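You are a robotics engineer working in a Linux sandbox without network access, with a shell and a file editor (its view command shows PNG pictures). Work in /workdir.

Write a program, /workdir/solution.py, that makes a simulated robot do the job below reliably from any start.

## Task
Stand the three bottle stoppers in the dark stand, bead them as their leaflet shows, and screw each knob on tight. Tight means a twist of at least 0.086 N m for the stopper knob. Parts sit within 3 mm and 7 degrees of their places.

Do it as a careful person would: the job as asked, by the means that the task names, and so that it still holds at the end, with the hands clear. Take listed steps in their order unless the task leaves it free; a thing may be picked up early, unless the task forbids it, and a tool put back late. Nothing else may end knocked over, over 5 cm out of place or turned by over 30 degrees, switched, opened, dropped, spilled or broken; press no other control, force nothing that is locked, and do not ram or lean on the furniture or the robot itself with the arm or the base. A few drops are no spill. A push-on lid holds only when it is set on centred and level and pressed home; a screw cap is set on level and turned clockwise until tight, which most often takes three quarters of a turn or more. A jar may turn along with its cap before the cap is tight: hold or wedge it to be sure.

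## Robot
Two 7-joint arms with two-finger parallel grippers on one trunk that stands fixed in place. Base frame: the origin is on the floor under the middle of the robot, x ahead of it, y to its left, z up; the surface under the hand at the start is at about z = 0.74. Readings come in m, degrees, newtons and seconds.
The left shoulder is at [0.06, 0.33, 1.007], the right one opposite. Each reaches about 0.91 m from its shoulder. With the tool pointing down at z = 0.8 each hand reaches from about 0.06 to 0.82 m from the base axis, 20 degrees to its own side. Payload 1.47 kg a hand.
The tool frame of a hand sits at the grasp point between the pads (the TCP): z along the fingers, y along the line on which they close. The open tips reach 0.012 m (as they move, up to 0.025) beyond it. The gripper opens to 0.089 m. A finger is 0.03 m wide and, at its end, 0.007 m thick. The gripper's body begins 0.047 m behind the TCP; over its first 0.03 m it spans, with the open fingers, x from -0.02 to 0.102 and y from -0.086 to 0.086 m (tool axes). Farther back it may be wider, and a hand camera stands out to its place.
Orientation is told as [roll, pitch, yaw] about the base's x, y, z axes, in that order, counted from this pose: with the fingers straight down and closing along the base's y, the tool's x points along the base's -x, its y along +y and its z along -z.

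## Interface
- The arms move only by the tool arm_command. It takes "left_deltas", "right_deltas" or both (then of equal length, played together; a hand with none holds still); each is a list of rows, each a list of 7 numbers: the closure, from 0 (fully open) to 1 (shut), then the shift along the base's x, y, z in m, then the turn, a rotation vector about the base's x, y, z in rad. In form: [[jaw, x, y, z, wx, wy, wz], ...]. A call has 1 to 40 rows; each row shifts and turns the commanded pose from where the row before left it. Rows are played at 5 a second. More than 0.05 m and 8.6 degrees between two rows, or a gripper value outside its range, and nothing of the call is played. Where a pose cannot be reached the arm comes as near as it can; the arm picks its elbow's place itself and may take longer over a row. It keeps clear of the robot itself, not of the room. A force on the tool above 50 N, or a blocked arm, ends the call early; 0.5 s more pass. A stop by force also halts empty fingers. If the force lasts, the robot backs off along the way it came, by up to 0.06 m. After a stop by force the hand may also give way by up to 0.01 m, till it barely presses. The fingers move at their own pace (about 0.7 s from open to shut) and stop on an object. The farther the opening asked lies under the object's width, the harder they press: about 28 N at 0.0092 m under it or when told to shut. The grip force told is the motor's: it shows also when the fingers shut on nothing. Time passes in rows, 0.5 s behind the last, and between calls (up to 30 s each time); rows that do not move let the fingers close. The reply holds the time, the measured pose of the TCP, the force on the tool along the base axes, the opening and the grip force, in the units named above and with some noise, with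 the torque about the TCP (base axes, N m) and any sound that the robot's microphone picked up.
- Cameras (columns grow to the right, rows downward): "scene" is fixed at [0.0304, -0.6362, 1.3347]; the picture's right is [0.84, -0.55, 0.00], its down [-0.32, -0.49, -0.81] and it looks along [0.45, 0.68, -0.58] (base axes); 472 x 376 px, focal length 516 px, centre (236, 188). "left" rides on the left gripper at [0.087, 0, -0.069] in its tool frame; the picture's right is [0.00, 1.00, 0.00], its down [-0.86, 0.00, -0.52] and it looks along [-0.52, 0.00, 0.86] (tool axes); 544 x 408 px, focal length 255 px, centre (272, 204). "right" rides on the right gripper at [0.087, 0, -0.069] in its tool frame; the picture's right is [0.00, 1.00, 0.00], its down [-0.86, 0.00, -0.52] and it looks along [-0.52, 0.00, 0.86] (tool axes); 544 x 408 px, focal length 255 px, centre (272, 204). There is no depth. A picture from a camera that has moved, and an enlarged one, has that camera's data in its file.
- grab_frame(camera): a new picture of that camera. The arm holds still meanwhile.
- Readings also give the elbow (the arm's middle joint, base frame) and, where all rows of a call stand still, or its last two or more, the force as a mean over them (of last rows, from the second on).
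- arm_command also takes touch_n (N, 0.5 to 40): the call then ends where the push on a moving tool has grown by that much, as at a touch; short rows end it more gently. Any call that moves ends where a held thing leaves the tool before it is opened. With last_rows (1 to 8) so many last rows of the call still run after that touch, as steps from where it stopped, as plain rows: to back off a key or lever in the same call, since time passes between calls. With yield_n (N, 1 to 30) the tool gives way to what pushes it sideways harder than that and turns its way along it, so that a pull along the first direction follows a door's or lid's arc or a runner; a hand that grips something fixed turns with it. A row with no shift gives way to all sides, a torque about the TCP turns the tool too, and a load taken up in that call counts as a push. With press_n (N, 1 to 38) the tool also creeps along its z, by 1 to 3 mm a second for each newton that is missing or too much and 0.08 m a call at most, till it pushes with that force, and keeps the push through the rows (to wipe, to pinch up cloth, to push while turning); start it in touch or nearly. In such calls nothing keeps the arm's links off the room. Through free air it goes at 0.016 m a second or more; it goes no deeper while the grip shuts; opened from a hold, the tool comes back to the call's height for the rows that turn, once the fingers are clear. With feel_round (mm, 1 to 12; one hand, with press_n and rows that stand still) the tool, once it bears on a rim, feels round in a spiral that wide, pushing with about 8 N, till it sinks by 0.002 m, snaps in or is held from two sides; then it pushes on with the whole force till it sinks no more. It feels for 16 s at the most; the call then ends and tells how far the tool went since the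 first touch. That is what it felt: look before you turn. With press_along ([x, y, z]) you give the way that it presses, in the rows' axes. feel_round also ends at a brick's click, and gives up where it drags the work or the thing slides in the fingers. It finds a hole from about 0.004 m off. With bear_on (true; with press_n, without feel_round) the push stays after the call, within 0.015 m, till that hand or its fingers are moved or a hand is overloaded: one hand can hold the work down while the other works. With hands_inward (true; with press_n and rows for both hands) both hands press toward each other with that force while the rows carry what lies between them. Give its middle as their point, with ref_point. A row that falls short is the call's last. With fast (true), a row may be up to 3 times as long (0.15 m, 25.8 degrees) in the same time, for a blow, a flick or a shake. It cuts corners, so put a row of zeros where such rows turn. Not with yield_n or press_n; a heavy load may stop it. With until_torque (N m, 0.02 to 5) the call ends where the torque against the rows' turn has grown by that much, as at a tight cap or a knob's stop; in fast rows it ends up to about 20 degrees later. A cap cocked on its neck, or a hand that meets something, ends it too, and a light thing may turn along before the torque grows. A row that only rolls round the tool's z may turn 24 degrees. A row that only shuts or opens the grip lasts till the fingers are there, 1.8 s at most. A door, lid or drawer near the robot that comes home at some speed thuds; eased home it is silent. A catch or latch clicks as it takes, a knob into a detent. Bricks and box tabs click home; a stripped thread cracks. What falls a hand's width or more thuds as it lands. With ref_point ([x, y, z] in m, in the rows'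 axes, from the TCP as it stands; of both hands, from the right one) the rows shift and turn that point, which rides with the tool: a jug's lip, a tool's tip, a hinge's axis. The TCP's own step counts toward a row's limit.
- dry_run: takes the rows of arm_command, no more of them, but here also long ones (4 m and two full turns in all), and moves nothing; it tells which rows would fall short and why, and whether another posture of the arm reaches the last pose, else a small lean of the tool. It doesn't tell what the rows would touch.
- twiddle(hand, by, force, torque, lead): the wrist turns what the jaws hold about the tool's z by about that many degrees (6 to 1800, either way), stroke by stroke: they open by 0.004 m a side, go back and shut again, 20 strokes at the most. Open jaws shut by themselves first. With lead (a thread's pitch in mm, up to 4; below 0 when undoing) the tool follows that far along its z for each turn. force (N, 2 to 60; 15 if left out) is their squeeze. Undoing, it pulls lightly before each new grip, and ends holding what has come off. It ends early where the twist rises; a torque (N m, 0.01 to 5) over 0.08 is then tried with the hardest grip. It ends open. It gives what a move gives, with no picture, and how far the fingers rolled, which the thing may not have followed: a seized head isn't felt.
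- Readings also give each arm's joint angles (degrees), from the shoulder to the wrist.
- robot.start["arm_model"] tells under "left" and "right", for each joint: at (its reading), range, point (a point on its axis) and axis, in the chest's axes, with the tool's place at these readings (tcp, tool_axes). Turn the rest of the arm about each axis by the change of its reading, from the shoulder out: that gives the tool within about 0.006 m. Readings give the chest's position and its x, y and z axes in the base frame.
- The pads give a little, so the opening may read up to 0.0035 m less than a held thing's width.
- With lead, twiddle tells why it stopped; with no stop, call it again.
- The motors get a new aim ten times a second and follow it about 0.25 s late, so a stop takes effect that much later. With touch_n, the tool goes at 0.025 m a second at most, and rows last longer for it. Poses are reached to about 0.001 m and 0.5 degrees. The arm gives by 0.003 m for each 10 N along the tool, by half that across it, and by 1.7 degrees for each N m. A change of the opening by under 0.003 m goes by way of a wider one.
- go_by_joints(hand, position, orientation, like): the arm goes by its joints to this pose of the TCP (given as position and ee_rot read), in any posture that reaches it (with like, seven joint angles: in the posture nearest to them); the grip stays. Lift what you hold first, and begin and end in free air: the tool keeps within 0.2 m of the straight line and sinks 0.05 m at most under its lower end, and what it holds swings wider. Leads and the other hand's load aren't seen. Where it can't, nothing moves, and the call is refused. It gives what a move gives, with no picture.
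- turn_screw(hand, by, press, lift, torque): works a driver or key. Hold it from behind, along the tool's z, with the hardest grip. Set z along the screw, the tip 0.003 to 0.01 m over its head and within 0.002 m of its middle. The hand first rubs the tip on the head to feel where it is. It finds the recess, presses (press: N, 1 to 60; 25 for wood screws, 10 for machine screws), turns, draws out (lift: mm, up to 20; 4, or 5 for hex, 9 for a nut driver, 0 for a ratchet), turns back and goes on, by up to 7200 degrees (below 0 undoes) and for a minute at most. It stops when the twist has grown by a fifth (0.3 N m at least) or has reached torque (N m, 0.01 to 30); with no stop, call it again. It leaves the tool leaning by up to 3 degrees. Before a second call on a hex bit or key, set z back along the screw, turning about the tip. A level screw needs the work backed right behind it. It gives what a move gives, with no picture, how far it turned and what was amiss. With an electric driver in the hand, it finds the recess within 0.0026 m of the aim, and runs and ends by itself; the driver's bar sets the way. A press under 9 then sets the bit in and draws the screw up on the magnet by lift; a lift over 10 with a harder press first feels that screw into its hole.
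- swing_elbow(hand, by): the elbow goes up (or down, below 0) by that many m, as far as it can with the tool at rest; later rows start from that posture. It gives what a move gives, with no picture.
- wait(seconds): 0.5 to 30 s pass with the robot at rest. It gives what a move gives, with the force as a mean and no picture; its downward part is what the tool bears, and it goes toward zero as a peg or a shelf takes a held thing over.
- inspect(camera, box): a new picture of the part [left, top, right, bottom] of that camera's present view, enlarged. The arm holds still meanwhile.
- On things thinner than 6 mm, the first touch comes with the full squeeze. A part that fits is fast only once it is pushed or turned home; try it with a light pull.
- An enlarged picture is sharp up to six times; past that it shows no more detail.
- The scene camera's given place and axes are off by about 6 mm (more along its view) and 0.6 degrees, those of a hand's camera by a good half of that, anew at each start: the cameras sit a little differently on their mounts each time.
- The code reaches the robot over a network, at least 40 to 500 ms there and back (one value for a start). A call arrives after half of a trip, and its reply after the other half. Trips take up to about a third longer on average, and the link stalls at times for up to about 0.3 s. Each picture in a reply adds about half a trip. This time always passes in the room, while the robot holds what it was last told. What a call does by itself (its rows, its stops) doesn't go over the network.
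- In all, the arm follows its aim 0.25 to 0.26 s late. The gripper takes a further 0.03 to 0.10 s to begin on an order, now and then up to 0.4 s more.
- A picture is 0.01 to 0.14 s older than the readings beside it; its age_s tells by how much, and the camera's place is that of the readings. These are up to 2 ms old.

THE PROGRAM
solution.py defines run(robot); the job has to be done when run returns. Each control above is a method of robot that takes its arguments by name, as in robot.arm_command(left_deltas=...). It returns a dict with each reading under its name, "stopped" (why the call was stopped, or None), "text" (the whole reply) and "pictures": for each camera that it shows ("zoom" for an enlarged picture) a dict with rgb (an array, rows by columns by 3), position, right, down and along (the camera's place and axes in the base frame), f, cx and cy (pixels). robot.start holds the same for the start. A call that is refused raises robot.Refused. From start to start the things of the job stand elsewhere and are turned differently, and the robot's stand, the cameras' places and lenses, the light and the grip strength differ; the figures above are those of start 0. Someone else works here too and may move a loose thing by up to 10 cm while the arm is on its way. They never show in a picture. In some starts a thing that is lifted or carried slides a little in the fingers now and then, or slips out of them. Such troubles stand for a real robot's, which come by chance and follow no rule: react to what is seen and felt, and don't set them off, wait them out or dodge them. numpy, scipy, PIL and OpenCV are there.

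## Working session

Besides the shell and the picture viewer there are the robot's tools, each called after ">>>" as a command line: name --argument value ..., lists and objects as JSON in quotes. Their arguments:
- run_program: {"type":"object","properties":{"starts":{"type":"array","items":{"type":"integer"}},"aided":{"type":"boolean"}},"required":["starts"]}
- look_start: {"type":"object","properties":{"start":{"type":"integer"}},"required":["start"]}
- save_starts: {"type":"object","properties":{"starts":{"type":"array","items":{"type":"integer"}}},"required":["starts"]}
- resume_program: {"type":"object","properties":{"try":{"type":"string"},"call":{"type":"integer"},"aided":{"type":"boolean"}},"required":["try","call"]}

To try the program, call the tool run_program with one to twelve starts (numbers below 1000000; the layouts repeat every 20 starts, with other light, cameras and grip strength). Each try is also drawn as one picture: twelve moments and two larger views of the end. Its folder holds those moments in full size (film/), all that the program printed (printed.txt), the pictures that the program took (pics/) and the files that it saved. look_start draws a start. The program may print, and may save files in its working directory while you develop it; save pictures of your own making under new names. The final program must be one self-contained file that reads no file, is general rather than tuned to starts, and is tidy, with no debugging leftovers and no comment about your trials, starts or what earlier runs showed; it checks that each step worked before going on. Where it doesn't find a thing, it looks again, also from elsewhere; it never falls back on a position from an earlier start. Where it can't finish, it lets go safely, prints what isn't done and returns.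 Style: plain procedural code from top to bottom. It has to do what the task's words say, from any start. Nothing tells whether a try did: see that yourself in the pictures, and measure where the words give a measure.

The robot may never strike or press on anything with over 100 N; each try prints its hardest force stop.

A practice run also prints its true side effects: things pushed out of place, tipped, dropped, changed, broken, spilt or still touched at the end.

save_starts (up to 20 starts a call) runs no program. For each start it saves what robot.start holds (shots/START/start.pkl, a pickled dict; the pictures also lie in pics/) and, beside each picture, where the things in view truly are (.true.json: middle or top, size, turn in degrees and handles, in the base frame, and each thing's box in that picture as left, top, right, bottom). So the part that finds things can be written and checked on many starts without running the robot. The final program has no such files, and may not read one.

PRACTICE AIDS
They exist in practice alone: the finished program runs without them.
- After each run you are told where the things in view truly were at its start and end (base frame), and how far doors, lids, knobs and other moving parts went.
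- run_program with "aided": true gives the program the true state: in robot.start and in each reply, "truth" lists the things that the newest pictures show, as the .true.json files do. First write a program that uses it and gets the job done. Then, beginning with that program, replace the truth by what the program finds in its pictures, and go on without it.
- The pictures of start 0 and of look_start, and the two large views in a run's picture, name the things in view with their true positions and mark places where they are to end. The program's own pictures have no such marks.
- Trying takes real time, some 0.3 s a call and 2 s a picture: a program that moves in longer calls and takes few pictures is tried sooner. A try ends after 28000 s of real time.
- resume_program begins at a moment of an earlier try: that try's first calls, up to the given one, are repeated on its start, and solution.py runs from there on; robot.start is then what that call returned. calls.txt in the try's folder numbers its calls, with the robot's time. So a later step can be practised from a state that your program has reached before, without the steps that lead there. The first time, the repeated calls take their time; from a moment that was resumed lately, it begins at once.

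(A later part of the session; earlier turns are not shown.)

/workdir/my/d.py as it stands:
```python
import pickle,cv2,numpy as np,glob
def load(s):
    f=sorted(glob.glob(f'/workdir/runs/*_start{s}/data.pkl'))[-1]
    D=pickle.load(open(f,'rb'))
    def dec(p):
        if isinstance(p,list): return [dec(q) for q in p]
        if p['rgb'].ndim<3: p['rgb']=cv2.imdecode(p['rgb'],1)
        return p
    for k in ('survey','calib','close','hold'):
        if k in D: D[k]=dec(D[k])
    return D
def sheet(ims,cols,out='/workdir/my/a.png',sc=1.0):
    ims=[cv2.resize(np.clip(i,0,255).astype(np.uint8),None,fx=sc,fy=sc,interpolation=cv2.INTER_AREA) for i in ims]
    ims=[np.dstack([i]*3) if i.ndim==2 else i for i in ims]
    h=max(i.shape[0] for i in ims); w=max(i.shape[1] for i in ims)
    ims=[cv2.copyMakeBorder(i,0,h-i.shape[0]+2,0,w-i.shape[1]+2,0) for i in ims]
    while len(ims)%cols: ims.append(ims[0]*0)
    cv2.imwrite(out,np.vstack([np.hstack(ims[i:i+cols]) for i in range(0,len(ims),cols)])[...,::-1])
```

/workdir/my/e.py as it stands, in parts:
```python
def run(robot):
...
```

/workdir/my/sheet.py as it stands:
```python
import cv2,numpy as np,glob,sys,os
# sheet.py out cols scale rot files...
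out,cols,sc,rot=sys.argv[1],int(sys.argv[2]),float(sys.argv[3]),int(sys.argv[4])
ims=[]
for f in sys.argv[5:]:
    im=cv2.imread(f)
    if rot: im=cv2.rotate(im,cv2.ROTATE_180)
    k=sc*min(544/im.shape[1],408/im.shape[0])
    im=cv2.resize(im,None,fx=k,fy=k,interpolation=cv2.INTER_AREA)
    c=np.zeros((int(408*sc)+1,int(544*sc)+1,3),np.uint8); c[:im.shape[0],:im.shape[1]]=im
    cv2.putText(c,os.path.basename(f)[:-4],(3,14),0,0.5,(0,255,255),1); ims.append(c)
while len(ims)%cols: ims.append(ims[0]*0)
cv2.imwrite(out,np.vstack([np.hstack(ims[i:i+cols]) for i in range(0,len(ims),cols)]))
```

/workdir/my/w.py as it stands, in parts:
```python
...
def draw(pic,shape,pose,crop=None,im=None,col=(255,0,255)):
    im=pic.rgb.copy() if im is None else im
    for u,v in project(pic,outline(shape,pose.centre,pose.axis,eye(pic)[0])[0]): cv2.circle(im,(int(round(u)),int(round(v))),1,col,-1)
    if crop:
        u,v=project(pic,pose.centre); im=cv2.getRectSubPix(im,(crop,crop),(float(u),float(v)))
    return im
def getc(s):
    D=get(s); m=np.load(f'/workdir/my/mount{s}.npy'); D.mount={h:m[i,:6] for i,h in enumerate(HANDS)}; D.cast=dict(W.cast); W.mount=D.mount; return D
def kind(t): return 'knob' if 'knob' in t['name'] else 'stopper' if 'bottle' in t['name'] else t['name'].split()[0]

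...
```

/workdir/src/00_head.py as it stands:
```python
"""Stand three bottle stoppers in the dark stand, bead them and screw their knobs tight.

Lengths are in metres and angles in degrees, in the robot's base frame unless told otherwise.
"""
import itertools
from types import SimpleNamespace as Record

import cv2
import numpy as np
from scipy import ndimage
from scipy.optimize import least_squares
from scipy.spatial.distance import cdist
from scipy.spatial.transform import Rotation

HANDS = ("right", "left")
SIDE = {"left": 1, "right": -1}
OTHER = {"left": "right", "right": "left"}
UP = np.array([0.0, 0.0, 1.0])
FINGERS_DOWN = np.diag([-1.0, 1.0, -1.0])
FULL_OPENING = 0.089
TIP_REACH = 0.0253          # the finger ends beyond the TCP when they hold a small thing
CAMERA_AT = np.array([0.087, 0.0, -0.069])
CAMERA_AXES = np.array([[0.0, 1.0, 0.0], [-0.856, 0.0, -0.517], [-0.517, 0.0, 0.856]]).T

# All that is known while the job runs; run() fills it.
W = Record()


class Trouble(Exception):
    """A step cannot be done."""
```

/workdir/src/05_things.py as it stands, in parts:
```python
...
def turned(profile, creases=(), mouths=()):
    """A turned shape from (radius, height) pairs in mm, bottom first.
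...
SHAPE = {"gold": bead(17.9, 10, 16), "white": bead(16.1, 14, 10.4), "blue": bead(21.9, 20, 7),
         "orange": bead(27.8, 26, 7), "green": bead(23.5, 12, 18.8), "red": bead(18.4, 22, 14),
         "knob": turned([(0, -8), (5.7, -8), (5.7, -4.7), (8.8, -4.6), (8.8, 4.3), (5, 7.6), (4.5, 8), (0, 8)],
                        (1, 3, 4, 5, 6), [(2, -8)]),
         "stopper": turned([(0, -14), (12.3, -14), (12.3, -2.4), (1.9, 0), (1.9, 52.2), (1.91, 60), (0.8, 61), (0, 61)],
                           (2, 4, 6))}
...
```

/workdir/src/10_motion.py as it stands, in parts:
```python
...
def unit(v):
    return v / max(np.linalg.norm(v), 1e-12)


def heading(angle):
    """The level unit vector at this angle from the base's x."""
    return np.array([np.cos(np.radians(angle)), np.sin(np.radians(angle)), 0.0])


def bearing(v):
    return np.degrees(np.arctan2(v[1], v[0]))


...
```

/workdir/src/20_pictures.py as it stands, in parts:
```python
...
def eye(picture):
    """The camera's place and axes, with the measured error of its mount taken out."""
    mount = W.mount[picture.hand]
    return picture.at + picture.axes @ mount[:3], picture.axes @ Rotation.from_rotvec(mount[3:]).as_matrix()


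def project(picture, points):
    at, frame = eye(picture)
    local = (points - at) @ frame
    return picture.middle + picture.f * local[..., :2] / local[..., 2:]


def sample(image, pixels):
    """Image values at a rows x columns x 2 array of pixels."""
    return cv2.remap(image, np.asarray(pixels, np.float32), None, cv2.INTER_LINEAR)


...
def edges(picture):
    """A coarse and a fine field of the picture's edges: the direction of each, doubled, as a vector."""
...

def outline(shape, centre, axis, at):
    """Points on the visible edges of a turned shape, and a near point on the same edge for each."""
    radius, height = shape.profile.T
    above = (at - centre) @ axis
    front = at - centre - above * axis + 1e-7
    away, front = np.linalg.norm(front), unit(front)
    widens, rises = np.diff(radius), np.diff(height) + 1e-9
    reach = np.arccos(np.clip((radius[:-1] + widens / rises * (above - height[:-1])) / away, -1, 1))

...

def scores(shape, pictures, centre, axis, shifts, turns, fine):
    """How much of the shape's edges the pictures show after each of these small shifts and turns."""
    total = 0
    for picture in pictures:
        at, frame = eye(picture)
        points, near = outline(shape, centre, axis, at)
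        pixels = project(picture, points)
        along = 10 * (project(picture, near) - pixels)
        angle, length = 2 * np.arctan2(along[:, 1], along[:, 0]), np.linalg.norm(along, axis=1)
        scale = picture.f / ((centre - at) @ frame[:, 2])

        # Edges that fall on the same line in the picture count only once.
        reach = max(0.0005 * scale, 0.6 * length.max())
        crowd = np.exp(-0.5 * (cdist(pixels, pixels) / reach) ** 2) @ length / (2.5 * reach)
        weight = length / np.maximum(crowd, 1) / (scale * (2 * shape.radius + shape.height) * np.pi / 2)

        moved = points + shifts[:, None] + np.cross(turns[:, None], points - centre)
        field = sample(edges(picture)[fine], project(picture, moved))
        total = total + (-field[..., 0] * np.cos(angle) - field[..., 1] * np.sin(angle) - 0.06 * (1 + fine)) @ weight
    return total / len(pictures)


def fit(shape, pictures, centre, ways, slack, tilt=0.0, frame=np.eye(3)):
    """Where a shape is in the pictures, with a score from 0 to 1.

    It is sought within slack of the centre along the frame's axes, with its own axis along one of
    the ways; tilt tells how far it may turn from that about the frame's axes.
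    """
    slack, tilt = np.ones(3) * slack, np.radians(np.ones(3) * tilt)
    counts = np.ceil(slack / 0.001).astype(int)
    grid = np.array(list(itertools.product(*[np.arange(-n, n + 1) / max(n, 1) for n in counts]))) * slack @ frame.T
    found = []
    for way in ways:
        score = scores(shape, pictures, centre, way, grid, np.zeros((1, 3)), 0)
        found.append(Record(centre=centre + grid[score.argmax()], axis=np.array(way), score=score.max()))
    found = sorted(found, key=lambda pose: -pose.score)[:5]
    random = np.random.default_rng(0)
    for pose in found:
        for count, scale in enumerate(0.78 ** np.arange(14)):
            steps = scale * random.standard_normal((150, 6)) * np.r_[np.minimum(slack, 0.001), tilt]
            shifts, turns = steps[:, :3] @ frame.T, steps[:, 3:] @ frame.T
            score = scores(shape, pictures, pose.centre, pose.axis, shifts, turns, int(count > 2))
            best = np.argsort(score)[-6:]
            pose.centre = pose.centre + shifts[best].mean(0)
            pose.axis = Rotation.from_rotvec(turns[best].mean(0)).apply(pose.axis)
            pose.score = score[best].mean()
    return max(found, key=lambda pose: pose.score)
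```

```bash
cd /workdir && sed -n 128,200p runs/017_start43/solution.py; for r in 004 005 006 007 008 009; do echo $r $(ls runs/${r}_*/pics | grep png | wc -l) $(wc -l < $(ls -d runs/${r}_*)/calls.txt); done; ls runs/00[5-6]*/pics | head -40; cat runs/014_start0/printed.txt | cut -c1-300 | head -20
```

```text
    r=note(W.robot.inspect(camera=hand,box=[int(b) for b in box])); p=dict(r['pictures']['zoom']); p['hand']=hand; p['tool']=tool(hand); p['truth']=r.get('truth'); p.update(kw)
    p['rgb']=cv2.imencode('.png',p['rgb'])[1]
    for t in p['truth'] or []: TR[(t['name'],tuple(np.round(t['centre'],2)))]=t
    return p
TR={}
def aim(hand,P,k,**kw):
    p,R=tool(hand); d=(P-p-R@CAMERA_AT)@(R@CAMERA_AXES); u,v=272+255*d[0]/d[2],204+255*d[1]/d[2]
    a,b=272/k,204/k; u=np.clip(u,a,544-a); v=np.clip(v,b,408-b)
    return snap(hand,[u-a,v-b,u+a,v+b],**kw)
def run(robot):
    W.robot=robot; W.now={}; note(robot.start)
    W.shoulder={h:np.array(robot.start['arm_model'][h]['point'][0])+robot.start['chest position'] for h in HANDS}
    W.arm={h:Record(jaw=0,yaw=0) for h in HANDS}
    D=dict(survey=[],calib=[],close=[],hold=[],err=[])
    def chk(h,P):
        p,R=tool(h); D['err'].append((h,P,W.arm[h].yaw,W.arm[h].pitch,p-P,W.now[h+'_joint angles']))
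        if np.linalg.norm(p-P)>0.005: print('short',h,P.round(2),round(W.arm[h].yaw),(p-P).round(3),W.now[h+'_joint angles'])
    def park(h,first=False):
        P=np.array([0.33,SIDE[h]*0.42,1.1]); yaw=wrist_yaw(h,P,180)
        if first:
            note(robot.go_by_joints(hand=h,position=P.tolist(),orientation=[0,0,180],like=[SIDE[h]*20,-35,0,125,0,90,0])); W.arm[h].yaw=yaw; resync(h)
        else: go(h,(P,yaw,0))
        chk(h,P)
    park('left',1); park('right',1); print(W.now['time'],W.now['left_joint angles'],W.now['right_joint angles'])
    for h in HANDS:
        ys=(-0.24,-0.07) if h=='right' else (0.28,0.10)
        for x,y in ((0.31,ys[0]),(0.56,ys[0]),(0.56,ys[1]),(0.31,ys[1])):
            P=np.array([x,y,1.14])-axes(180,17)@CAMERA_AT
            go(h,(P,wrist_yaw(h,P,180),17)); chk(h,P)
            D['survey'].append(snap(h,[105,0,439,250]))
        park(h)
    T=list(TR.values()); D['truth']=T
    def view(h,c,rel,slant,pitch=0,z=0.91):
        yaw=azimuth(h,c)+SIDE[h]*rel; R=axes(yaw,pitch); off=R@CAMERA_AT
        P=c-heading(yaw)*(z+off[2]-c[2])*np.tan(np.radians(slant))-off; P[2]=z
        go(h,(P,yaw,pitch)); chk(h,P)
    for h in HANDS:
        c=np.array([*[t for t in T if 'stand' in t['name']][0]['centre'][:2],0.792])
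        for rel,slant,pitch in ((45,40,0),(135,10,15),(225,35,0),(315,0,0)):
            view(h,c,rel,slant,pitch); D['calib'].append(aim(h,c,2))
        for t in sorted(T,key=lambda t:t['centre'][0]):
            c=np.array(t['centre'])
            if 'stand' in t['name'] or (c[1]>0)!=(h=='left') or not ('bead' in t['name'] or 'knob' in t['name'] or 'bottle' in t['name']): continue
            if 'bottle' in t['name']:
                view(h,c,60,35); D['hold'].append(aim(h,c+[0,0,0.02],3,thing=t)); continue
            vs=[(150,0),(70,28)]
            if abs(W.arm[h].yaw-azimuth(h,c))<110: vs=vs[::-1]
            pair={}
            for rel,slant in vs:
                view(h,c,rel,slant); pair[slant]=aim(h,c,6,thing=t)
            D['close'].append([pair[0],pair[28]])
        park(h)
    pickle.dump(D,open('data.pkl','wb'))
    print(len(T),len(D['close']),W.now['time'])
004 19 39
005 13 52
006 14 128
007 5 117
008 5 136
009 16 183
runs/005_start0/pics:
000_left.json
000_left.png
000_right.json
000_right.png
000_scene.json
000_scene.png
011_right.json
011_right.png
027_right.json
027_right.png
039_right.json
039_right.png
049_zoom.json
049_zoom.png
050_right.json
050_right.png
054_zoom.json
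054_zoom.png
058_right.json
058_right.png
062_right.json
062_right.png
063_zoom.json
063_zoom.png
064_zoom.json
064_zoom.png

runs/006_start0/pics:
065_zoom.json
065_zoom.png
078_zoom.json
078_zoom.png
083_left.json
083_left.png
095_zoom.json
095_zoom.png
100_left.json
100_left.png
113_zoom.json
330.7 right [0.3842, -0.0797, 0.8892] [0.2, -0.1, -39.8] F [-0.2, 0.0, -0.1] T [0.0, 0.0, -0.04] w 0.0177 27.7
(16, [-94.0], [])
STOP stopped in row 2 (right hand): the torque grew by the amount asked; th
0.05 -40.9 0.0177 [[-0.07, -0.04], [0.07, 0.01]] (16, [-94.0], []) ['stopped in row 2 (right hand): the torque grew by ']
STOP stopped in row 2 (right hand): the torque grew by the amount asked; th
0.07 -41.5 0.0177 [[-0.02, -0.04], [0.06, 0.04]] (16, [-93.0], []) ['stopped in row 2 (right hand): the torque grew by ']
STOP stopped in row 2 (right hand): the torque grew by the amount asked; th
0.09 -43.0 0.0177 [[-0.07, -0.03], [0.07, 0.07]] (16, [-93.0], []) ['stopped in row 2 (right hand): the torque grew by ']
STOP stopped in row 2 (right hand): the torque grew by the amount asked; th
0.11 -45.9 0.0175 [[-0.06, 0.03], [0.1, 0.0]] (16, [-93.0], []) ['stopped in row 2 (right hand): the torque grew by ']
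STOP stopped in row 3 (right hand): the torque grew by the amount asked; th
0.13 -52.7 0.0173 [[-0.09, -0.03], [0.1, 0.01]] (16, [-93.0], []) ['stopped in row 3 (right hand): the torque grew by ']
STOP stopped in row 3 (right hand): the torque grew by the amount asked; th
0.15 -67.5 0.0173 [[-0.06, -0.03], [0.06, 0.02]] (16, [-94.0], []) ['stopped in row 3 (right hand): the torque grew by ']
STOP stopped in row 5 (right hand): the torque grew by the amount asked; th
0.18 -89.2 0.0177 [[-0.12, -0.03], [0.14, 0.03]] (16, [-94.0], []) ['stopped in row 5 (right hand): the torque grew by ']
(16, [-94.0], [])
```

```bash
cd /workdir && python my/sheet.py my/a.png 4 0.7 0 runs/005_start0/pics/0{11,27,39,49,50,54,63,64}_*.png; grep -n "stopped\|left the" -r runs/*/printed.txt | cut -c1-260 | sort -u -k2 | head
```

```text
runs/008_start0/printed.txt:8:    ["right joints allow a turn about the tool's z of: [140.0, -210.0]", 'stops so far: 1, the hardest at 50 N', 'stopped in row 12 (right hand): the torque grew by the amount asked; the commanded pose is now the measured one']
runs/003_start0/printed.txt:3:dict_keys(['stopped', 'text', '1.63 times; it has an f, cx and cy of its own', 'truth', 'pictures']) dict_keys(['zoom'])
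runs/003_start0/printed.txt:24:dict_keys(['stopped', 'text', 'time', 'left_position', 'left_ee_rot', 'left_force', 'left_wrist_torque', 'left_gripper_width', 'left_gripper_force', 'left_joint angles', 'left_elbow', 'right_position', 'right_ee_rot', 'right_forc
runs/014_start0/printed.txt:4:0.05 -40.9 0.0177 [[-0.07, -0.04], [0.07, 0.01]] (16, [-94.0], []) ['stopped in row 2 (right hand): the torque grew by ']
runs/014_start0/printed.txt:6:0.07 -41.5 0.0177 [[-0.02, -0.04], [0.06, 0.04]] (16, [-93.0], []) ['stopped in row 2 (right hand): the torque grew by ']
runs/014_start0/printed.txt:8:0.09 -43.0 0.0177 [[-0.07, -0.03], [0.07, 0.07]] (16, [-93.0], []) ['stopped in row 2 (right hand): the torque grew by ']
runs/014_start0/printed.txt:10:0.11 -45.9 0.0175 [[-0.06, 0.03], [0.1, 0.0]] (16, [-93.0], []) ['stopped in row 2 (right hand): the torque grew by ']
runs/014_start0/printed.txt:12:0.13 -52.7 0.0173 [[-0.09, -0.03], [0.1, 0.01]] (16, [-93.0], []) ['stopped in row 3 (right hand): the torque grew by ']
runs/014_start0/printed.txt:14:0.15 -67.5 0.0173 [[-0.06, -0.03], [0.06, 0.02]] (16, [-94.0], []) ['stopped in row 3 (right hand): the torque grew by ']
runs/014_start0/printed.txt:16:0.18 -89.2 0.0177 [[-0.12, -0.03], [0.14, 0.03]] (16, [-94.0], []) ['stopped in row 5 (right hand): the torque grew by ']
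```

View /workdir/my/a.png

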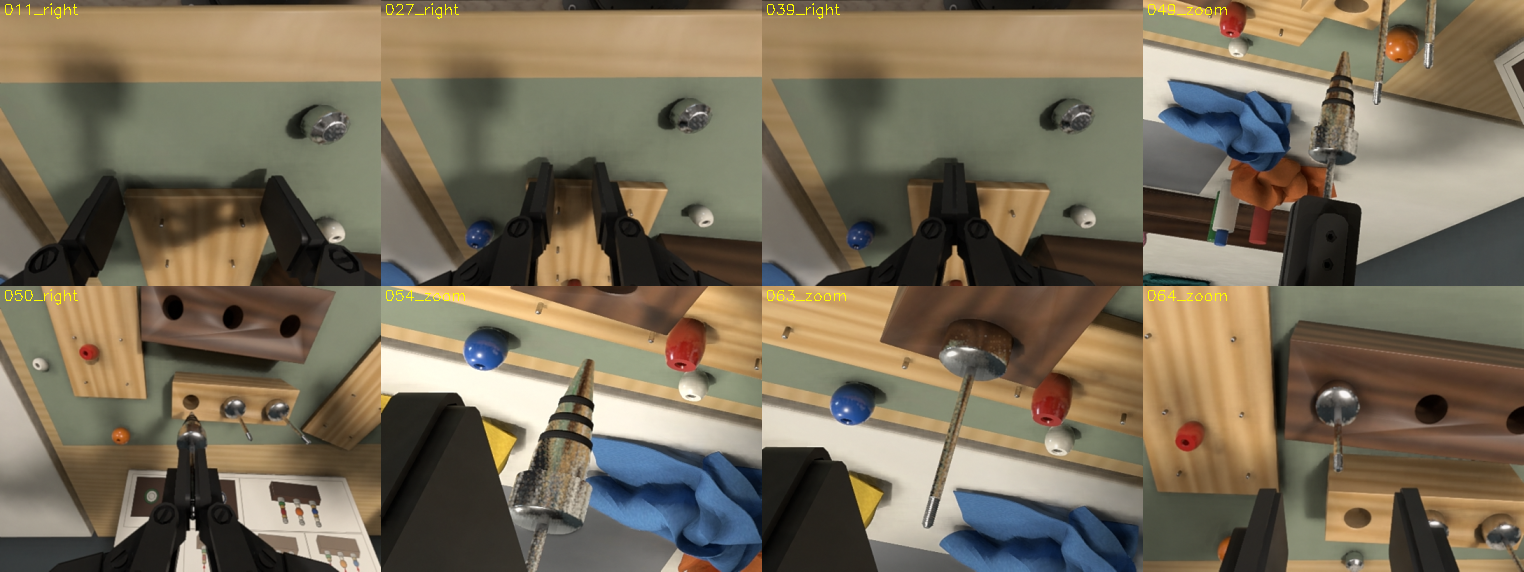

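```bash
cd /workdir && python - <<'E'
import re
s=open('src/00_head.py').read()
s=s.replace("from types import SimpleNamespace as Record\n","")
s=s.replace('''# All that is known while the job runs; run() fills it.
W = Record()


class Trouble(Exception):
    """A step cannot be done."""

''','''
class Record:
    """A bundle of named values."""

    def __init__(self, **values):
        vars(self).update(values)


class Trouble(Exception):
    """A step cannot be done."""


# All that is known while the job runs; run() fills it.
W = Record()
''')
open('src/00_head.py','w').write(s.rstrip()+'\n')
E
cat > my/q1.py <<'E'
from w import *
def sphere(count):
    z=1-2*(np.arange(count)+0.5)/count
    return np.array([np.sqrt(1-h*h)*heading(137.508*k)+h*UP for k,h in enumerate(z)])
def tilt_of(a): return np.degrees(np.arccos(np.clip(a[2],-1,1)))
def rest_pose(kind,pictures,near):
    shape=SHAPE[kind]; half=1 if kind=='knob' else 2
    upright=fit(shape,pictures,near,[UP],0.007,1)
    rough=fit(shape,pictures,near,[UP,*sphere(24)[:24//half]],0.007,8)
    tilted=fit(shape,pictures,rough.centre,sphere(160)[:160//half],0.002,6)
    return upright,tilted
rng=np.random.default_rng(0)
for s in map(int,sys.argv[1:]):
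    D=getc(s); out=[]; t0=time.time()
    for pair in D.close:
        t=pair[0].thing; k=kind(t); c=np.array(t['centre']); near=np.array([*(c[:2]+rng.uniform(-.003,.003,2)),t['foot_top_z'][0]+0.009])
        u,ti=rest_pose(k,pair,near)
        o='%s%s u%.2f t%.2f@%d e%.1f'%(k[:2],'/%d'%t['tilt'] if t['tilt'] else '',u.score,ti.score,tilt_of(ti.axis),1000*np.linalg.norm((ti if t['tilt'] else u).centre-c))
        if k in('white','knob'):
            u2,t2=rest_pose('white' if k=='knob' else 'knob',pair,near); o+=' [other %.2f %.2f]'%(u2.score,t2.score)
        out.append(o)
    print(s,'%.0fs'%(time.time()-t0),' | '.join(out))
E
cd my; (python q1.py 43 48 49 & python q1.py 57 47 42; wait)
```

```text
57 40s or u0.59 t0.60@0 e0.8 | re u0.78 t0.78@1 e1.0 | wh u0.64 t0.64@0 e1.1 [other 0.37 0.43] | go u0.76 t0.76@0 e1.5 | wh u0.45 t0.67@0 e3.0 [other 0.31 0.42] | kn/90 u0.11 t0.10@153 e12.1 [other 0.04 0.17] | bl u0.52 t0.52@0 e0.8 | gr u0.68 t0.69@1 e1.4 | go u0.44 t0.44@1 e2.2 | wh u0.33 t0.32@12 e2.6 [other 0.24 0.32] | go u0.48 t0.50@1 e1.3 | go u0.46 t0.47@1 e2.7
47 38s bl u0.59 t0.60@0 e1.0 | wh u0.67 t0.69@0 e2.0 [other 0.33 0.44] | or u0.57 t0.57@0 e1.0 | re u0.77 t0.77@0 e1.3 | go u0.87 t0.87@0 e0.5 | gr u0.86 t0.87@1 e0.7 | kn u0.41 t0.41@0 e1.4 [other 0.07 0.19] | wh u0.61 t0.61@0 e1.5 [other 0.29 0.40] | go u0.65 t0.66@0 e1.5 | wh u0.54 t0.55@0 e1.6 [other 0.20 0.33] | go u0.78 t0.78@0 e1.3 | go u0.77 t0.77@0 e1.7
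42 35s bl u0.60 t0.60@0 e1.2 | gr u0.80 t0.82@0 e0.9 | or u0.62 t0.63@0 e0.5 | wh u0.70 t0.71@0 e1.3 [other 0.25 0.42] | wh u0.64 t0.65@0 e1.4 [other 0.37 0.46] | go u0.81 t0.82@0 e1.5 | kn u0.39 t0.40@2 e1.3 [other 0.05 0.13] | re u0.69 t0.70@0 e1.5 | go u0.69 t0.70@0 e1.9 | go u0.67 t0.67@0 e1.4 | wh u0.77 t0.77@0 e1.7 [other 0.31 0.42] | go u0.62 t0.63@0 e2.1
43 39s gr/42 u0.41 t0.68@42 e1.2 | or u0.53 t0.53@0 e0.9 | re/94 u0.05 t0.50@92 e0.4 | go u0.94 t0.94@0 e1.2 | wh u0.64 t0.63@0 e2.2 [other 0.38 0.48] | kn u0.38 t0.39@0 e1.5 [other 0.08 0.19] | go u0.78 t0.79@0 e2.0 | go u0.67 t0.67@0 e2.2 | go u0.84 t0.85@0 e1.8 | wh u0.65 t0.65@0 e2.6 [other 0.24 0.35] | bl u0.50 t0.50@1 e1.7 | wh u0.65 t0.65@0 e2.4 [other 0.27 0.36]
48 39s gr u0.90 t0.90@1 e1.2 | or u0.55 t0.55@0 e1.1 | bl u0.64 t0.64@0 e1.2 | kn/85 u0.19 t0.22@41 e10.1 [other 0.05 0.16] | go u0.64 t0.65@6 e1.4 | wh u0.71 t0.71@0 e1.6 [other 0.25 0.41] | go u0.84 t0.84@0 e2.4 | wh u0.72 t0.72@0 e1.4 [other 0.32 0.48] | wh u0.70 t0.70@0 e1.6 [other 0.33 0.41] | go u0.79 t0.80@0 e2.2 | re u0.54 t0.55@2 e1.4 | go u0.88 t0.88@0 e1.6
49 37s gr u0.89 t0.91@1 e1.6 | or u0.46 t0.47@0 e1.5 | bl/116 u0.37 t0.47@22 e1.3 | wh u0.74 t0.76@0 e1.5 [other 0.34 0.44] | re u0.58 t0.57@1 e1.1 | go u0.80 t0.80@0 e1.5 | kn u0.41 t0.42@1 e2.3 [other 0.11 0.18] | go u0.80 t0.80@1 e0.7 | go u0.74 t0.75@0 e1.2 | wh u0.63 t0.63@0 e2.4 [other 0.28 0.36] | wh u0.74 t0.74@0 e1.6 [other 0.27 0.38] | go u0.89 t0.89@0 e1.6
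```

```bash
cd /workdir/my && cat > q2.py <<'E'
from w import *
exec(open('q1.py').read().split('rng=')[0].split('\n',1)[1])
ims=[]
for s,k in ((57,'knob'),(48,'knob'),(49,'blue'),(43,'knob'),(57,'white')):
    D=getc(s)
    for pair in D.close:
        t=pair[0].thing
        if kind(t)!=k: continue
        c=np.array(t['centre']); u,ti=rest_pose(k,pair,c)
        if k=='white' and u.score>0.4: continue
        print(s,t['centre'],t['yaw'],t['tilt'],(ti.centre-c)*1000,ti.axis,ti.score)
        for p in pair:
            u_,v_=project(p,c); 
            ims+= [cv2.getRectSubPix(p.rgb,(220,220),(float(u_),float(v_))),cv2.getRectSubPix(draw(p,SHAPE[k],ti),(220,220),(float(u_),float(v_))),cv2.getRectSubPix(np.float32(np.linalg.norm(edges(p)[1],axis=2)*400),(220,220),(float(u_),float(v_)))]
sheet(ims,6,sc=1.2)
E
python q2.py
```

```text
57 [0.439, -0.256, 0.749] -10.0 90 [0.46 0.36 0.78] [ 0.22 -0.25  0.94] 0.1056337379894165
48 [0.602, -0.097, 0.749] -82.0 85 [ 3.87 -4.99 -8.86] [-0.67 -0.    0.74] 0.23234840274238266
49 [0.301, -0.18, 0.751] 145.0 116 [-0.61 -0.51  1.05] [-0.21  0.33  0.92] 0.46917932548526636
43 [0.655, -0.167, 0.748] 64.0 0 [-0.22  0.02  1.54] [ 0.01 -0.    1.  ] 0.38417001026907505
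57 [0.381, 0.018, 0.747] -2.0 0 [-1.05 -1.54  0.2 ] [0.02 0.02 1.  ] 0.31875150895136545
```

View /workdir/my/a.png

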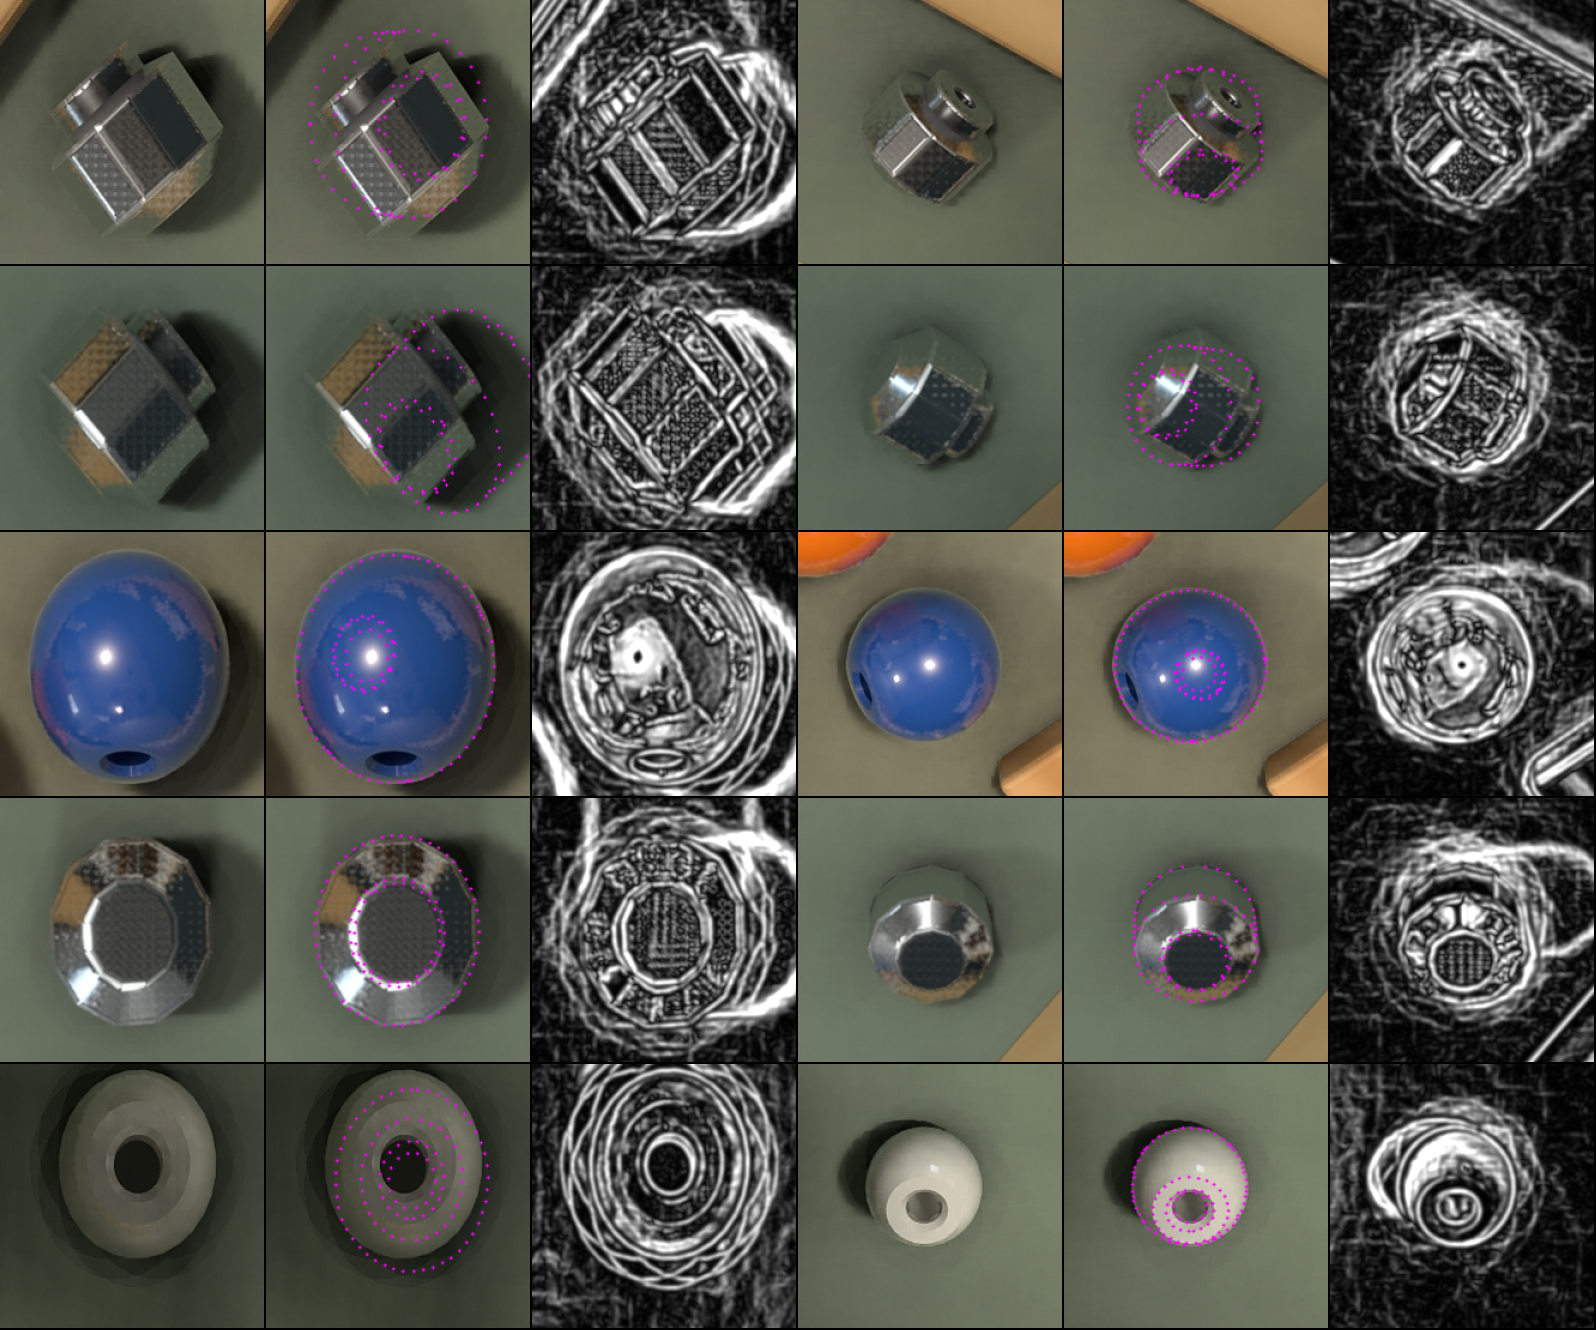

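```bash
cd /workdir/my && cat > q3.py <<'E'
from w import *
import w
exec(open('q1.py').read().split('rng=')[0].split('\n',1)[1])
def mk(k,sig,cnt):
  def edges(picture):
    if picture.edges is None:
        image = cv2.GaussianBlur(np.log(picture.rgb + 40), (0, 0), 1.2)
        down, right = np.gradient(image, axis=(0, 1))
        power = (right ** 2 + down ** 2).sum(2)
        field = np.dstack([(right ** 2 - down ** 2).sum(2), 2 * (right * down).sum(2)])
        if k:
            slope=np.sqrt(power); sharp=np.clip((slope/(cv2.GaussianBlur(slope,(0,0),sig)+1e-6)-k)/0.3,0,1); field*=sharp[...,None]
        field /= (ndimage.maximum_filter(power, 5) + cnt * np.median(power) + 2e-5)[..., None]
        picture.edges = [cv2.GaussianBlur(field, (0, 0), blur) for blur in (4.0, 1.3)]
    return picture.edges
  return edges
cases=[]
for s,k in ((57,'knob'),(48,'knob'),(49,'blue')):
    D=getc(s)
    cases+=[(D,pair) for pair in D.close if kind(pair[0].thing)==k]
for par in ((0,0,6),(0.95,3,6),(0.9,2.5,3)):
  w.edges=mk(*par); print(par)
  for D,pair in cases:
    W.mount=D.mount; t=pair[0].thing; k=kind(t); c=np.array(t['centre'])
    for p in pair: p.edges=None
    ways=[heading(a) for a in range(0,360,15)] if k=='knob' else [heading(a)*0.9+UP*0.44 for a in range(0,360,15)]
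    r=[fit(SHAPE[k],pair,c,[a],0.002,3) for a in ways]; r.sort(key=lambda p:-p.score)
    u,ti=rest_pose(k,pair,c)
    print('  ',k,t['yaw'],[(int(bearing(p.axis)),int(tilt_of(p.axis)),round(p.score,2)) for p in r[:5]],(r[0].centre-c)*1000,'free %.2f %.2f@%d'%(u.score,ti.score,tilt_of(ti.axis)))
E
python q3.py 2>&1 | sed 's/np.float[0-9]*//g'
```

```text
(0, 0, 6)
   knob -10.0 [(81, 87, (0.16)), (82, 87, (0.16)), (-97, 91, (0.15)), (76, 84, (0.15)), (-97, 91, (0.15))] [ 1.52 -1.2  -0.79] free 0.12 0.11@19
   knob -82.0 [(-173, 86, (0.27)), (-171, 86, (0.2)), (7, 88, (0.19)), (5, 92, (0.18)), (-166, 84, (0.17))] [-0.89 -0.37  0.53] free 0.19 0.23@42
   blue 145.0 [(-117, 61, (0.39)), (4, 69, (0.38)), (12, 67, (0.38)), (176, 59, (0.38)), (164, 64, (0.38))] [-0.61 -0.43  1.11] free 0.37 0.47@23
(0.95, 3, 6)
   knob -10.0 [(77, 84, (0.11)), (-102, 93, (0.1)), (82, 86, (0.1)), (78, 87, (0.1)), (-97, 91, (0.09))] [-0.51 -0.45 -1.24] free -0.00 0.11@83
   knob -82.0 [(-173, 86, (0.22)), (-173, 85, (0.22)), (5, 94, (0.16)), (6, 93, (0.14)), (-166, 85, (0.08))] [-0.88 -0.34  0.58] free 0.04 0.22@86
   blue 145.0 [(-118, 62, (0.27)), (13, 65, (0.25)), (-110, 59, (0.25)), (168, 57, (0.24)), (178, 59, (0.24))] [-0.51 -0.37  1.13] free 0.28 0.29@21
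(0.9, 2.5, 3)
   knob -10.0 [(77, 84, (0.12)), (82, 86, (0.11)), (-102, 93, (0.11)), (-102, 93, (0.11)), (-97, 91, (0.11))] [-0.49 -0.44 -1.24] free 0.02 0.12@83
   knob -82.0 [(-173, 86, (0.23)), (-173, 86, (0.23)), (6, 94, (0.16)), (7, 89, (0.13)), (-166, 84, (0.1))] [-0.87 -0.35  0.53] free 0.07 0.23@86
   blue 145.0 [(-118, 62, (0.28)), (12, 66, (0.26)), (168, 57, (0.26)), (5, 68, (0.26)), (177, 58, (0.26))] [-0.51 -0.38  1.11] free 0.28 0.32@21
```

```bash
cd /workdir/my && cat > q4.py <<'E'
from w import *
ims=[]
for s,az in ((57,80),(48,-172)):
    D=getc(s)
    for pair in D.close:
        t=pair[0].thing
        if kind(t)!='knob': continue
        c=np.array(t['centre'])
        for p in pair:
            ti=fit(SHAPE['knob'],[p],c,[heading(az)],[0.003,0.003,0],[2,2,2]); print(ti.score,(ti.centre-c)*1000,ti.axis)
            # rectified view
            at,_=eye(p); n=unit(at-ti.centre); a=unit(ti.axis-(ti.axis@n)*n); b=np.cross(n,a)
            g=np.arange(-13,13,0.065)/1000; pts=ti.centre+g[None,:,None]*b-g[:,None,None]*a
            im=sample(p.rgb,project(p,pts)); im=np.clip((im/255)**0.7*300,0,255).copy()
            for q in outline(SHAPE['knob'],ti.centre,ti.axis,at)[0]:
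                q=at+(q-at)*((ti.centre-at)@n)/((q-at)@n)-ti.centre
                cv2.circle(im,(int((q@b+0.013)/0.000065),int((-q@a+0.013)/0.000065)),1,(255,0,255),-1)
            for k in range(-12,13,2): cv2.line(im,(0,int((13-k)/0.065)),(8+8*(k==0),int((13-k)/0.065)),(255,255,0))
            ims.append(im)
sheet(ims,4,sc=1)
E
python q4.py 2>&1 | sed 's/np.float[0-9]*//g'
```

```text
0.1742113880485822 [-0.69 -0.86  0.  ] [0.18 0.98 0.03]
0.20584445417958988 [ 1.18 -0.9   0.  ] [0.14 0.99 0.02]
0.27778970405633974 [-0.98 -0.38  0.  ] [-0.99 -0.13  0.08]
0.28379430668560995 [-0.62 -0.51  0.  ] [-0.99 -0.11  0.06]
```

View /workdir/my/a.png

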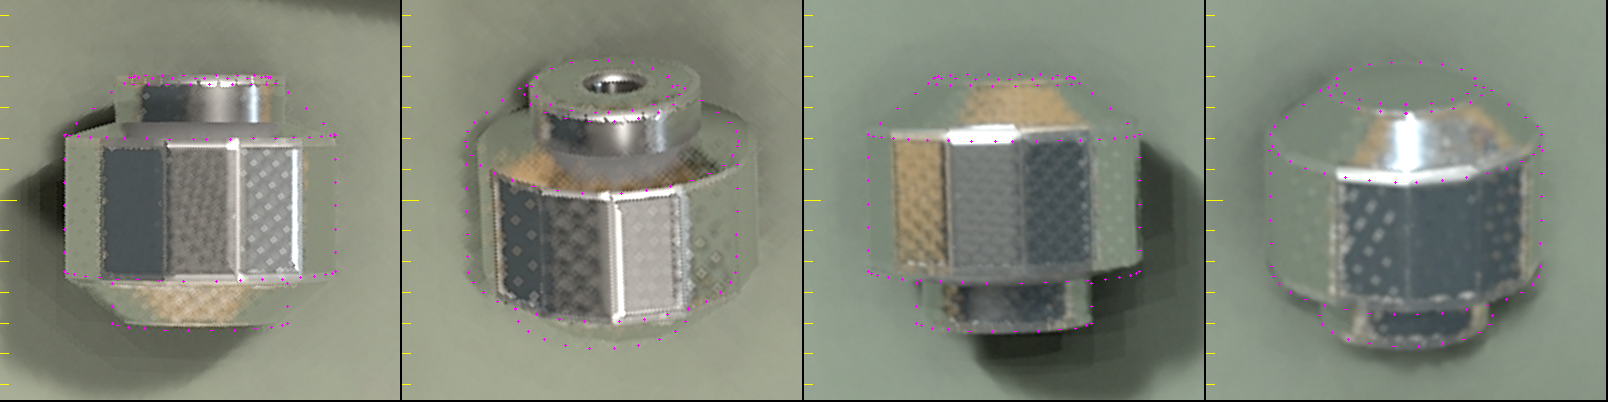

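```bash
cd /workdir && python - <<'E'
s=open('src/05_things.py').read()
s=s.replace('''turned([(0, -8), (5.7, -8), (5.7, -4.7), (8.8, -4.6), (8.8, 4.3), (5, 7.6), (4.5, 8), (0, 8)],
                        (1, 3, 4, 5, 6), [(2, -8)]),''','''turned([(0, -8), (5.5, -8), (5.5, -5), (8.8, -3.8), (8.8, 4.8), (4.7, 8), (0, 8)],
                        (1, 2, 3, 4, 5), [(2, -8)]),''')
open('src/05_things.py','w').write(s)
s=open('src/20_pictures.py').read()
a=s.index('def edges('); b=s.index('def outline(')
s=s[:a]+'''def edges(picture):
    """A coarse and a fine field of the picture's sharp edges: the direction of each, doubled, as a vector."""
    if picture.edges is None:
        image = cv2.GaussianBlur(np.log(picture.rgb + 40), (0, 0), 1.2)
        down, right = np.gradient(image, axis=(0, 1))
        power = (right ** 2 + down ** 2).sum(2)
        sharp = np.clip((np.sqrt(power) / (cv2.GaussianBlur(np.sqrt(power), (0, 0), 2.5) + 1e-6) - 0.9) / 0.3, 0, 1)
        field = np.dstack([(right ** 2 - down ** 2).sum(2), 2 * (right * down).sum(2)])
        field *= (sharp / (ndimage.maximum_filter(power, 5) + 3 * np.median(power) + 2e-5))[..., None]
        picture.edges = [cv2.GaussianBlur(field, (0, 0), blur) for blur in (4.0, 1.4)]
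        picture.light = cv2.GaussianBlur(np.log(picture.rgb.mean(2) + 10), (0, 0), 3)
    return picture.edges


'''+s[b:]
a=s.index('        moved = points + shifts'); b=s.index('def fit(')
s=s[:a]+'''        field = sample(edges(picture)[fine], project(picture, moved(points, centre, shifts, turns)))
        total = total + (-field[..., 0] * np.cos(angle) - field[..., 1] * np.sin(angle) - 0.04 * (1 + fine)) @ weight

        # A mouth that faces the camera is darker than the face to either side of it.
        facing = unit(at - centre) @ axis
        if abs(facing) > 0.3 and np.any(shape.mouths[:, 1] * facing > 0):
            spots = centre + np.sign(facing) * shape.height / 2 * axis + np.outer([0, -0.0045, 0.0045], unit(np.cross(axis, at - centre)))
            light = sample(picture.light, project(picture, moved(spots, centre, shifts, turns)))
            total = total + np.clip(0.2 * (light[:, 1:].min(1) - light[:, 0]), -0.1, 0.1)
    return total / len(pictures)


'''+s[b:]
s=s.replace('def scores(','''def moved(points, centre, shifts, turns):
    return points + shifts[:, None] + np.cross(turns[:, None], points - centre)


def scores(''')
open('src/20_pictures.py','w').write(s)
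E
cd my; (python q1.py 43 48 49 & python q1.py 57 47 42; wait)
```

```text
43 43s gr/42 u0.32 t0.74@42 e1.3 | or u0.59 t0.59@0 e1.0 | re/94 u-0.02 t0.49@92 e0.4 | go u0.97 t0.97@0 e1.2 | wh u0.71 t0.71@0 e2.0 [other 0.28 0.45] | kn u0.40 t0.41@1 e0.9 [other 0.16 0.21] | go u0.85 t0.86@0 e2.0 | go u0.74 t0.74@0 e2.2 | go u0.90 t0.91@0 e1.8 | wh u0.75 t0.77@0 e2.5 [other 0.24 0.38] | bl u0.54 t0.54@1 e1.6 | wh u0.75 t0.76@0 e2.4 [other 0.23 0.37]
48 39s gr u0.94 t0.95@1 e1.1 | or u0.62 t0.62@0 e1.1 | bl u0.69 t0.69@0 e1.3 | kn/85 u0.17 t0.18@149 e4.8 [other 0.07 0.18] | go u0.68 t0.68@1 e1.5 | wh u0.81 t0.81@0 e1.6 [other 0.24 0.44] | go u0.89 t0.90@0 e2.4 | wh u0.81 t0.81@0 e1.4 [other 0.28 0.43] | wh u0.78 t0.78@0 e1.6 [other 0.28 0.42] | go u0.85 t0.85@0 e2.2 | re u0.56 t0.57@2 e1.5 | go u0.93 t0.93@0 e1.6
49 42s gr u0.94 t0.96@1 e1.5 | or u0.54 t0.55@2 e1.6 | bl/116 u0.31 t0.39@62 e1.3 | wh u0.83 t0.84@0 e1.5 [other 0.27 0.39] | re u0.60 t0.61@1 e1.2 | go u0.82 t0.82@0 e1.5 | kn u0.44 t0.45@1 e1.7 [other 0.14 0.23] | go u0.81 t0.81@1 e0.7 | go u0.80 t0.81@0 e1.2 | wh u0.73 t0.74@0 e2.4 [other 0.25 0.41] | wh u0.83 t0.84@0 e1.6 [other 0.24 0.42] | go u0.93 t0.93@0 e1.7
57 43s or u0.66 t0.66@0 e0.8 | re u0.81 t0.81@0 e1.0 | wh u0.72 t0.72@0 e1.0 [other 0.28 0.41] | go u0.78 t0.79@0 e1.6 | wh u0.75 t0.75@0 e1.1 [other 0.24 0.36] | kn/90 u0.09 t0.19@150 e2.9 [other 0.15 0.16] | bl u0.54 t0.54@0 e0.9 | gr u0.75 t0.77@1 e1.4 | go u0.54 t0.53@1 e2.1 | wh u0.42 t0.42@2 e1.8 [other 0.22 0.40] | go u0.58 t0.58@1 e1.3 | go u0.54 t0.55@1 e2.5
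47 39s bl u0.64 t0.64@0 e1.1 | wh u0.77 t0.79@0 e2.0 [other 0.29 0.39] | or u0.62 t0.62@0 e1.0 | re u0.78 t0.78@0 e1.2 | go u0.91 t0.92@0 e0.5 | gr u0.94 t0.95@0 e0.7 | kn u0.40 t0.41@2 e0.9 [other 0.14 0.21] | wh u0.71 t0.71@0 e1.6 [other 0.26 0.37] | go u0.70 t0.71@0 e1.5 | wh u0.65 t0.66@0 e1.7 [other 0.22 0.38] | go u0.85 t0.86@0 e1.3 | go u0.80 t0.81@0 e1.7
42 41s bl u0.64 t0.64@0 e1.2 | gr u0.90 t0.90@0 e0.9 | or u0.69 t0.70@0 e0.6 | wh u0.79 t0.80@0 e1.3 [other 0.27 0.44] | wh u0.73 t0.73@0 e1.4 [other 0.30 0.45] | go u0.85 t0.86@0 e1.4 | kn u0.39 t0.39@1 e1.0 [other 0.13 0.20] | re u0.70 t0.70@0 e1.5 | go u0.74 t0.74@2 e1.9 | go u0.73 t0.74@0 e1.3 | wh u0.86 t0.87@0 e1.7 [other 0.26 0.47] | go u0.67 t0.67@0 e2.2
```

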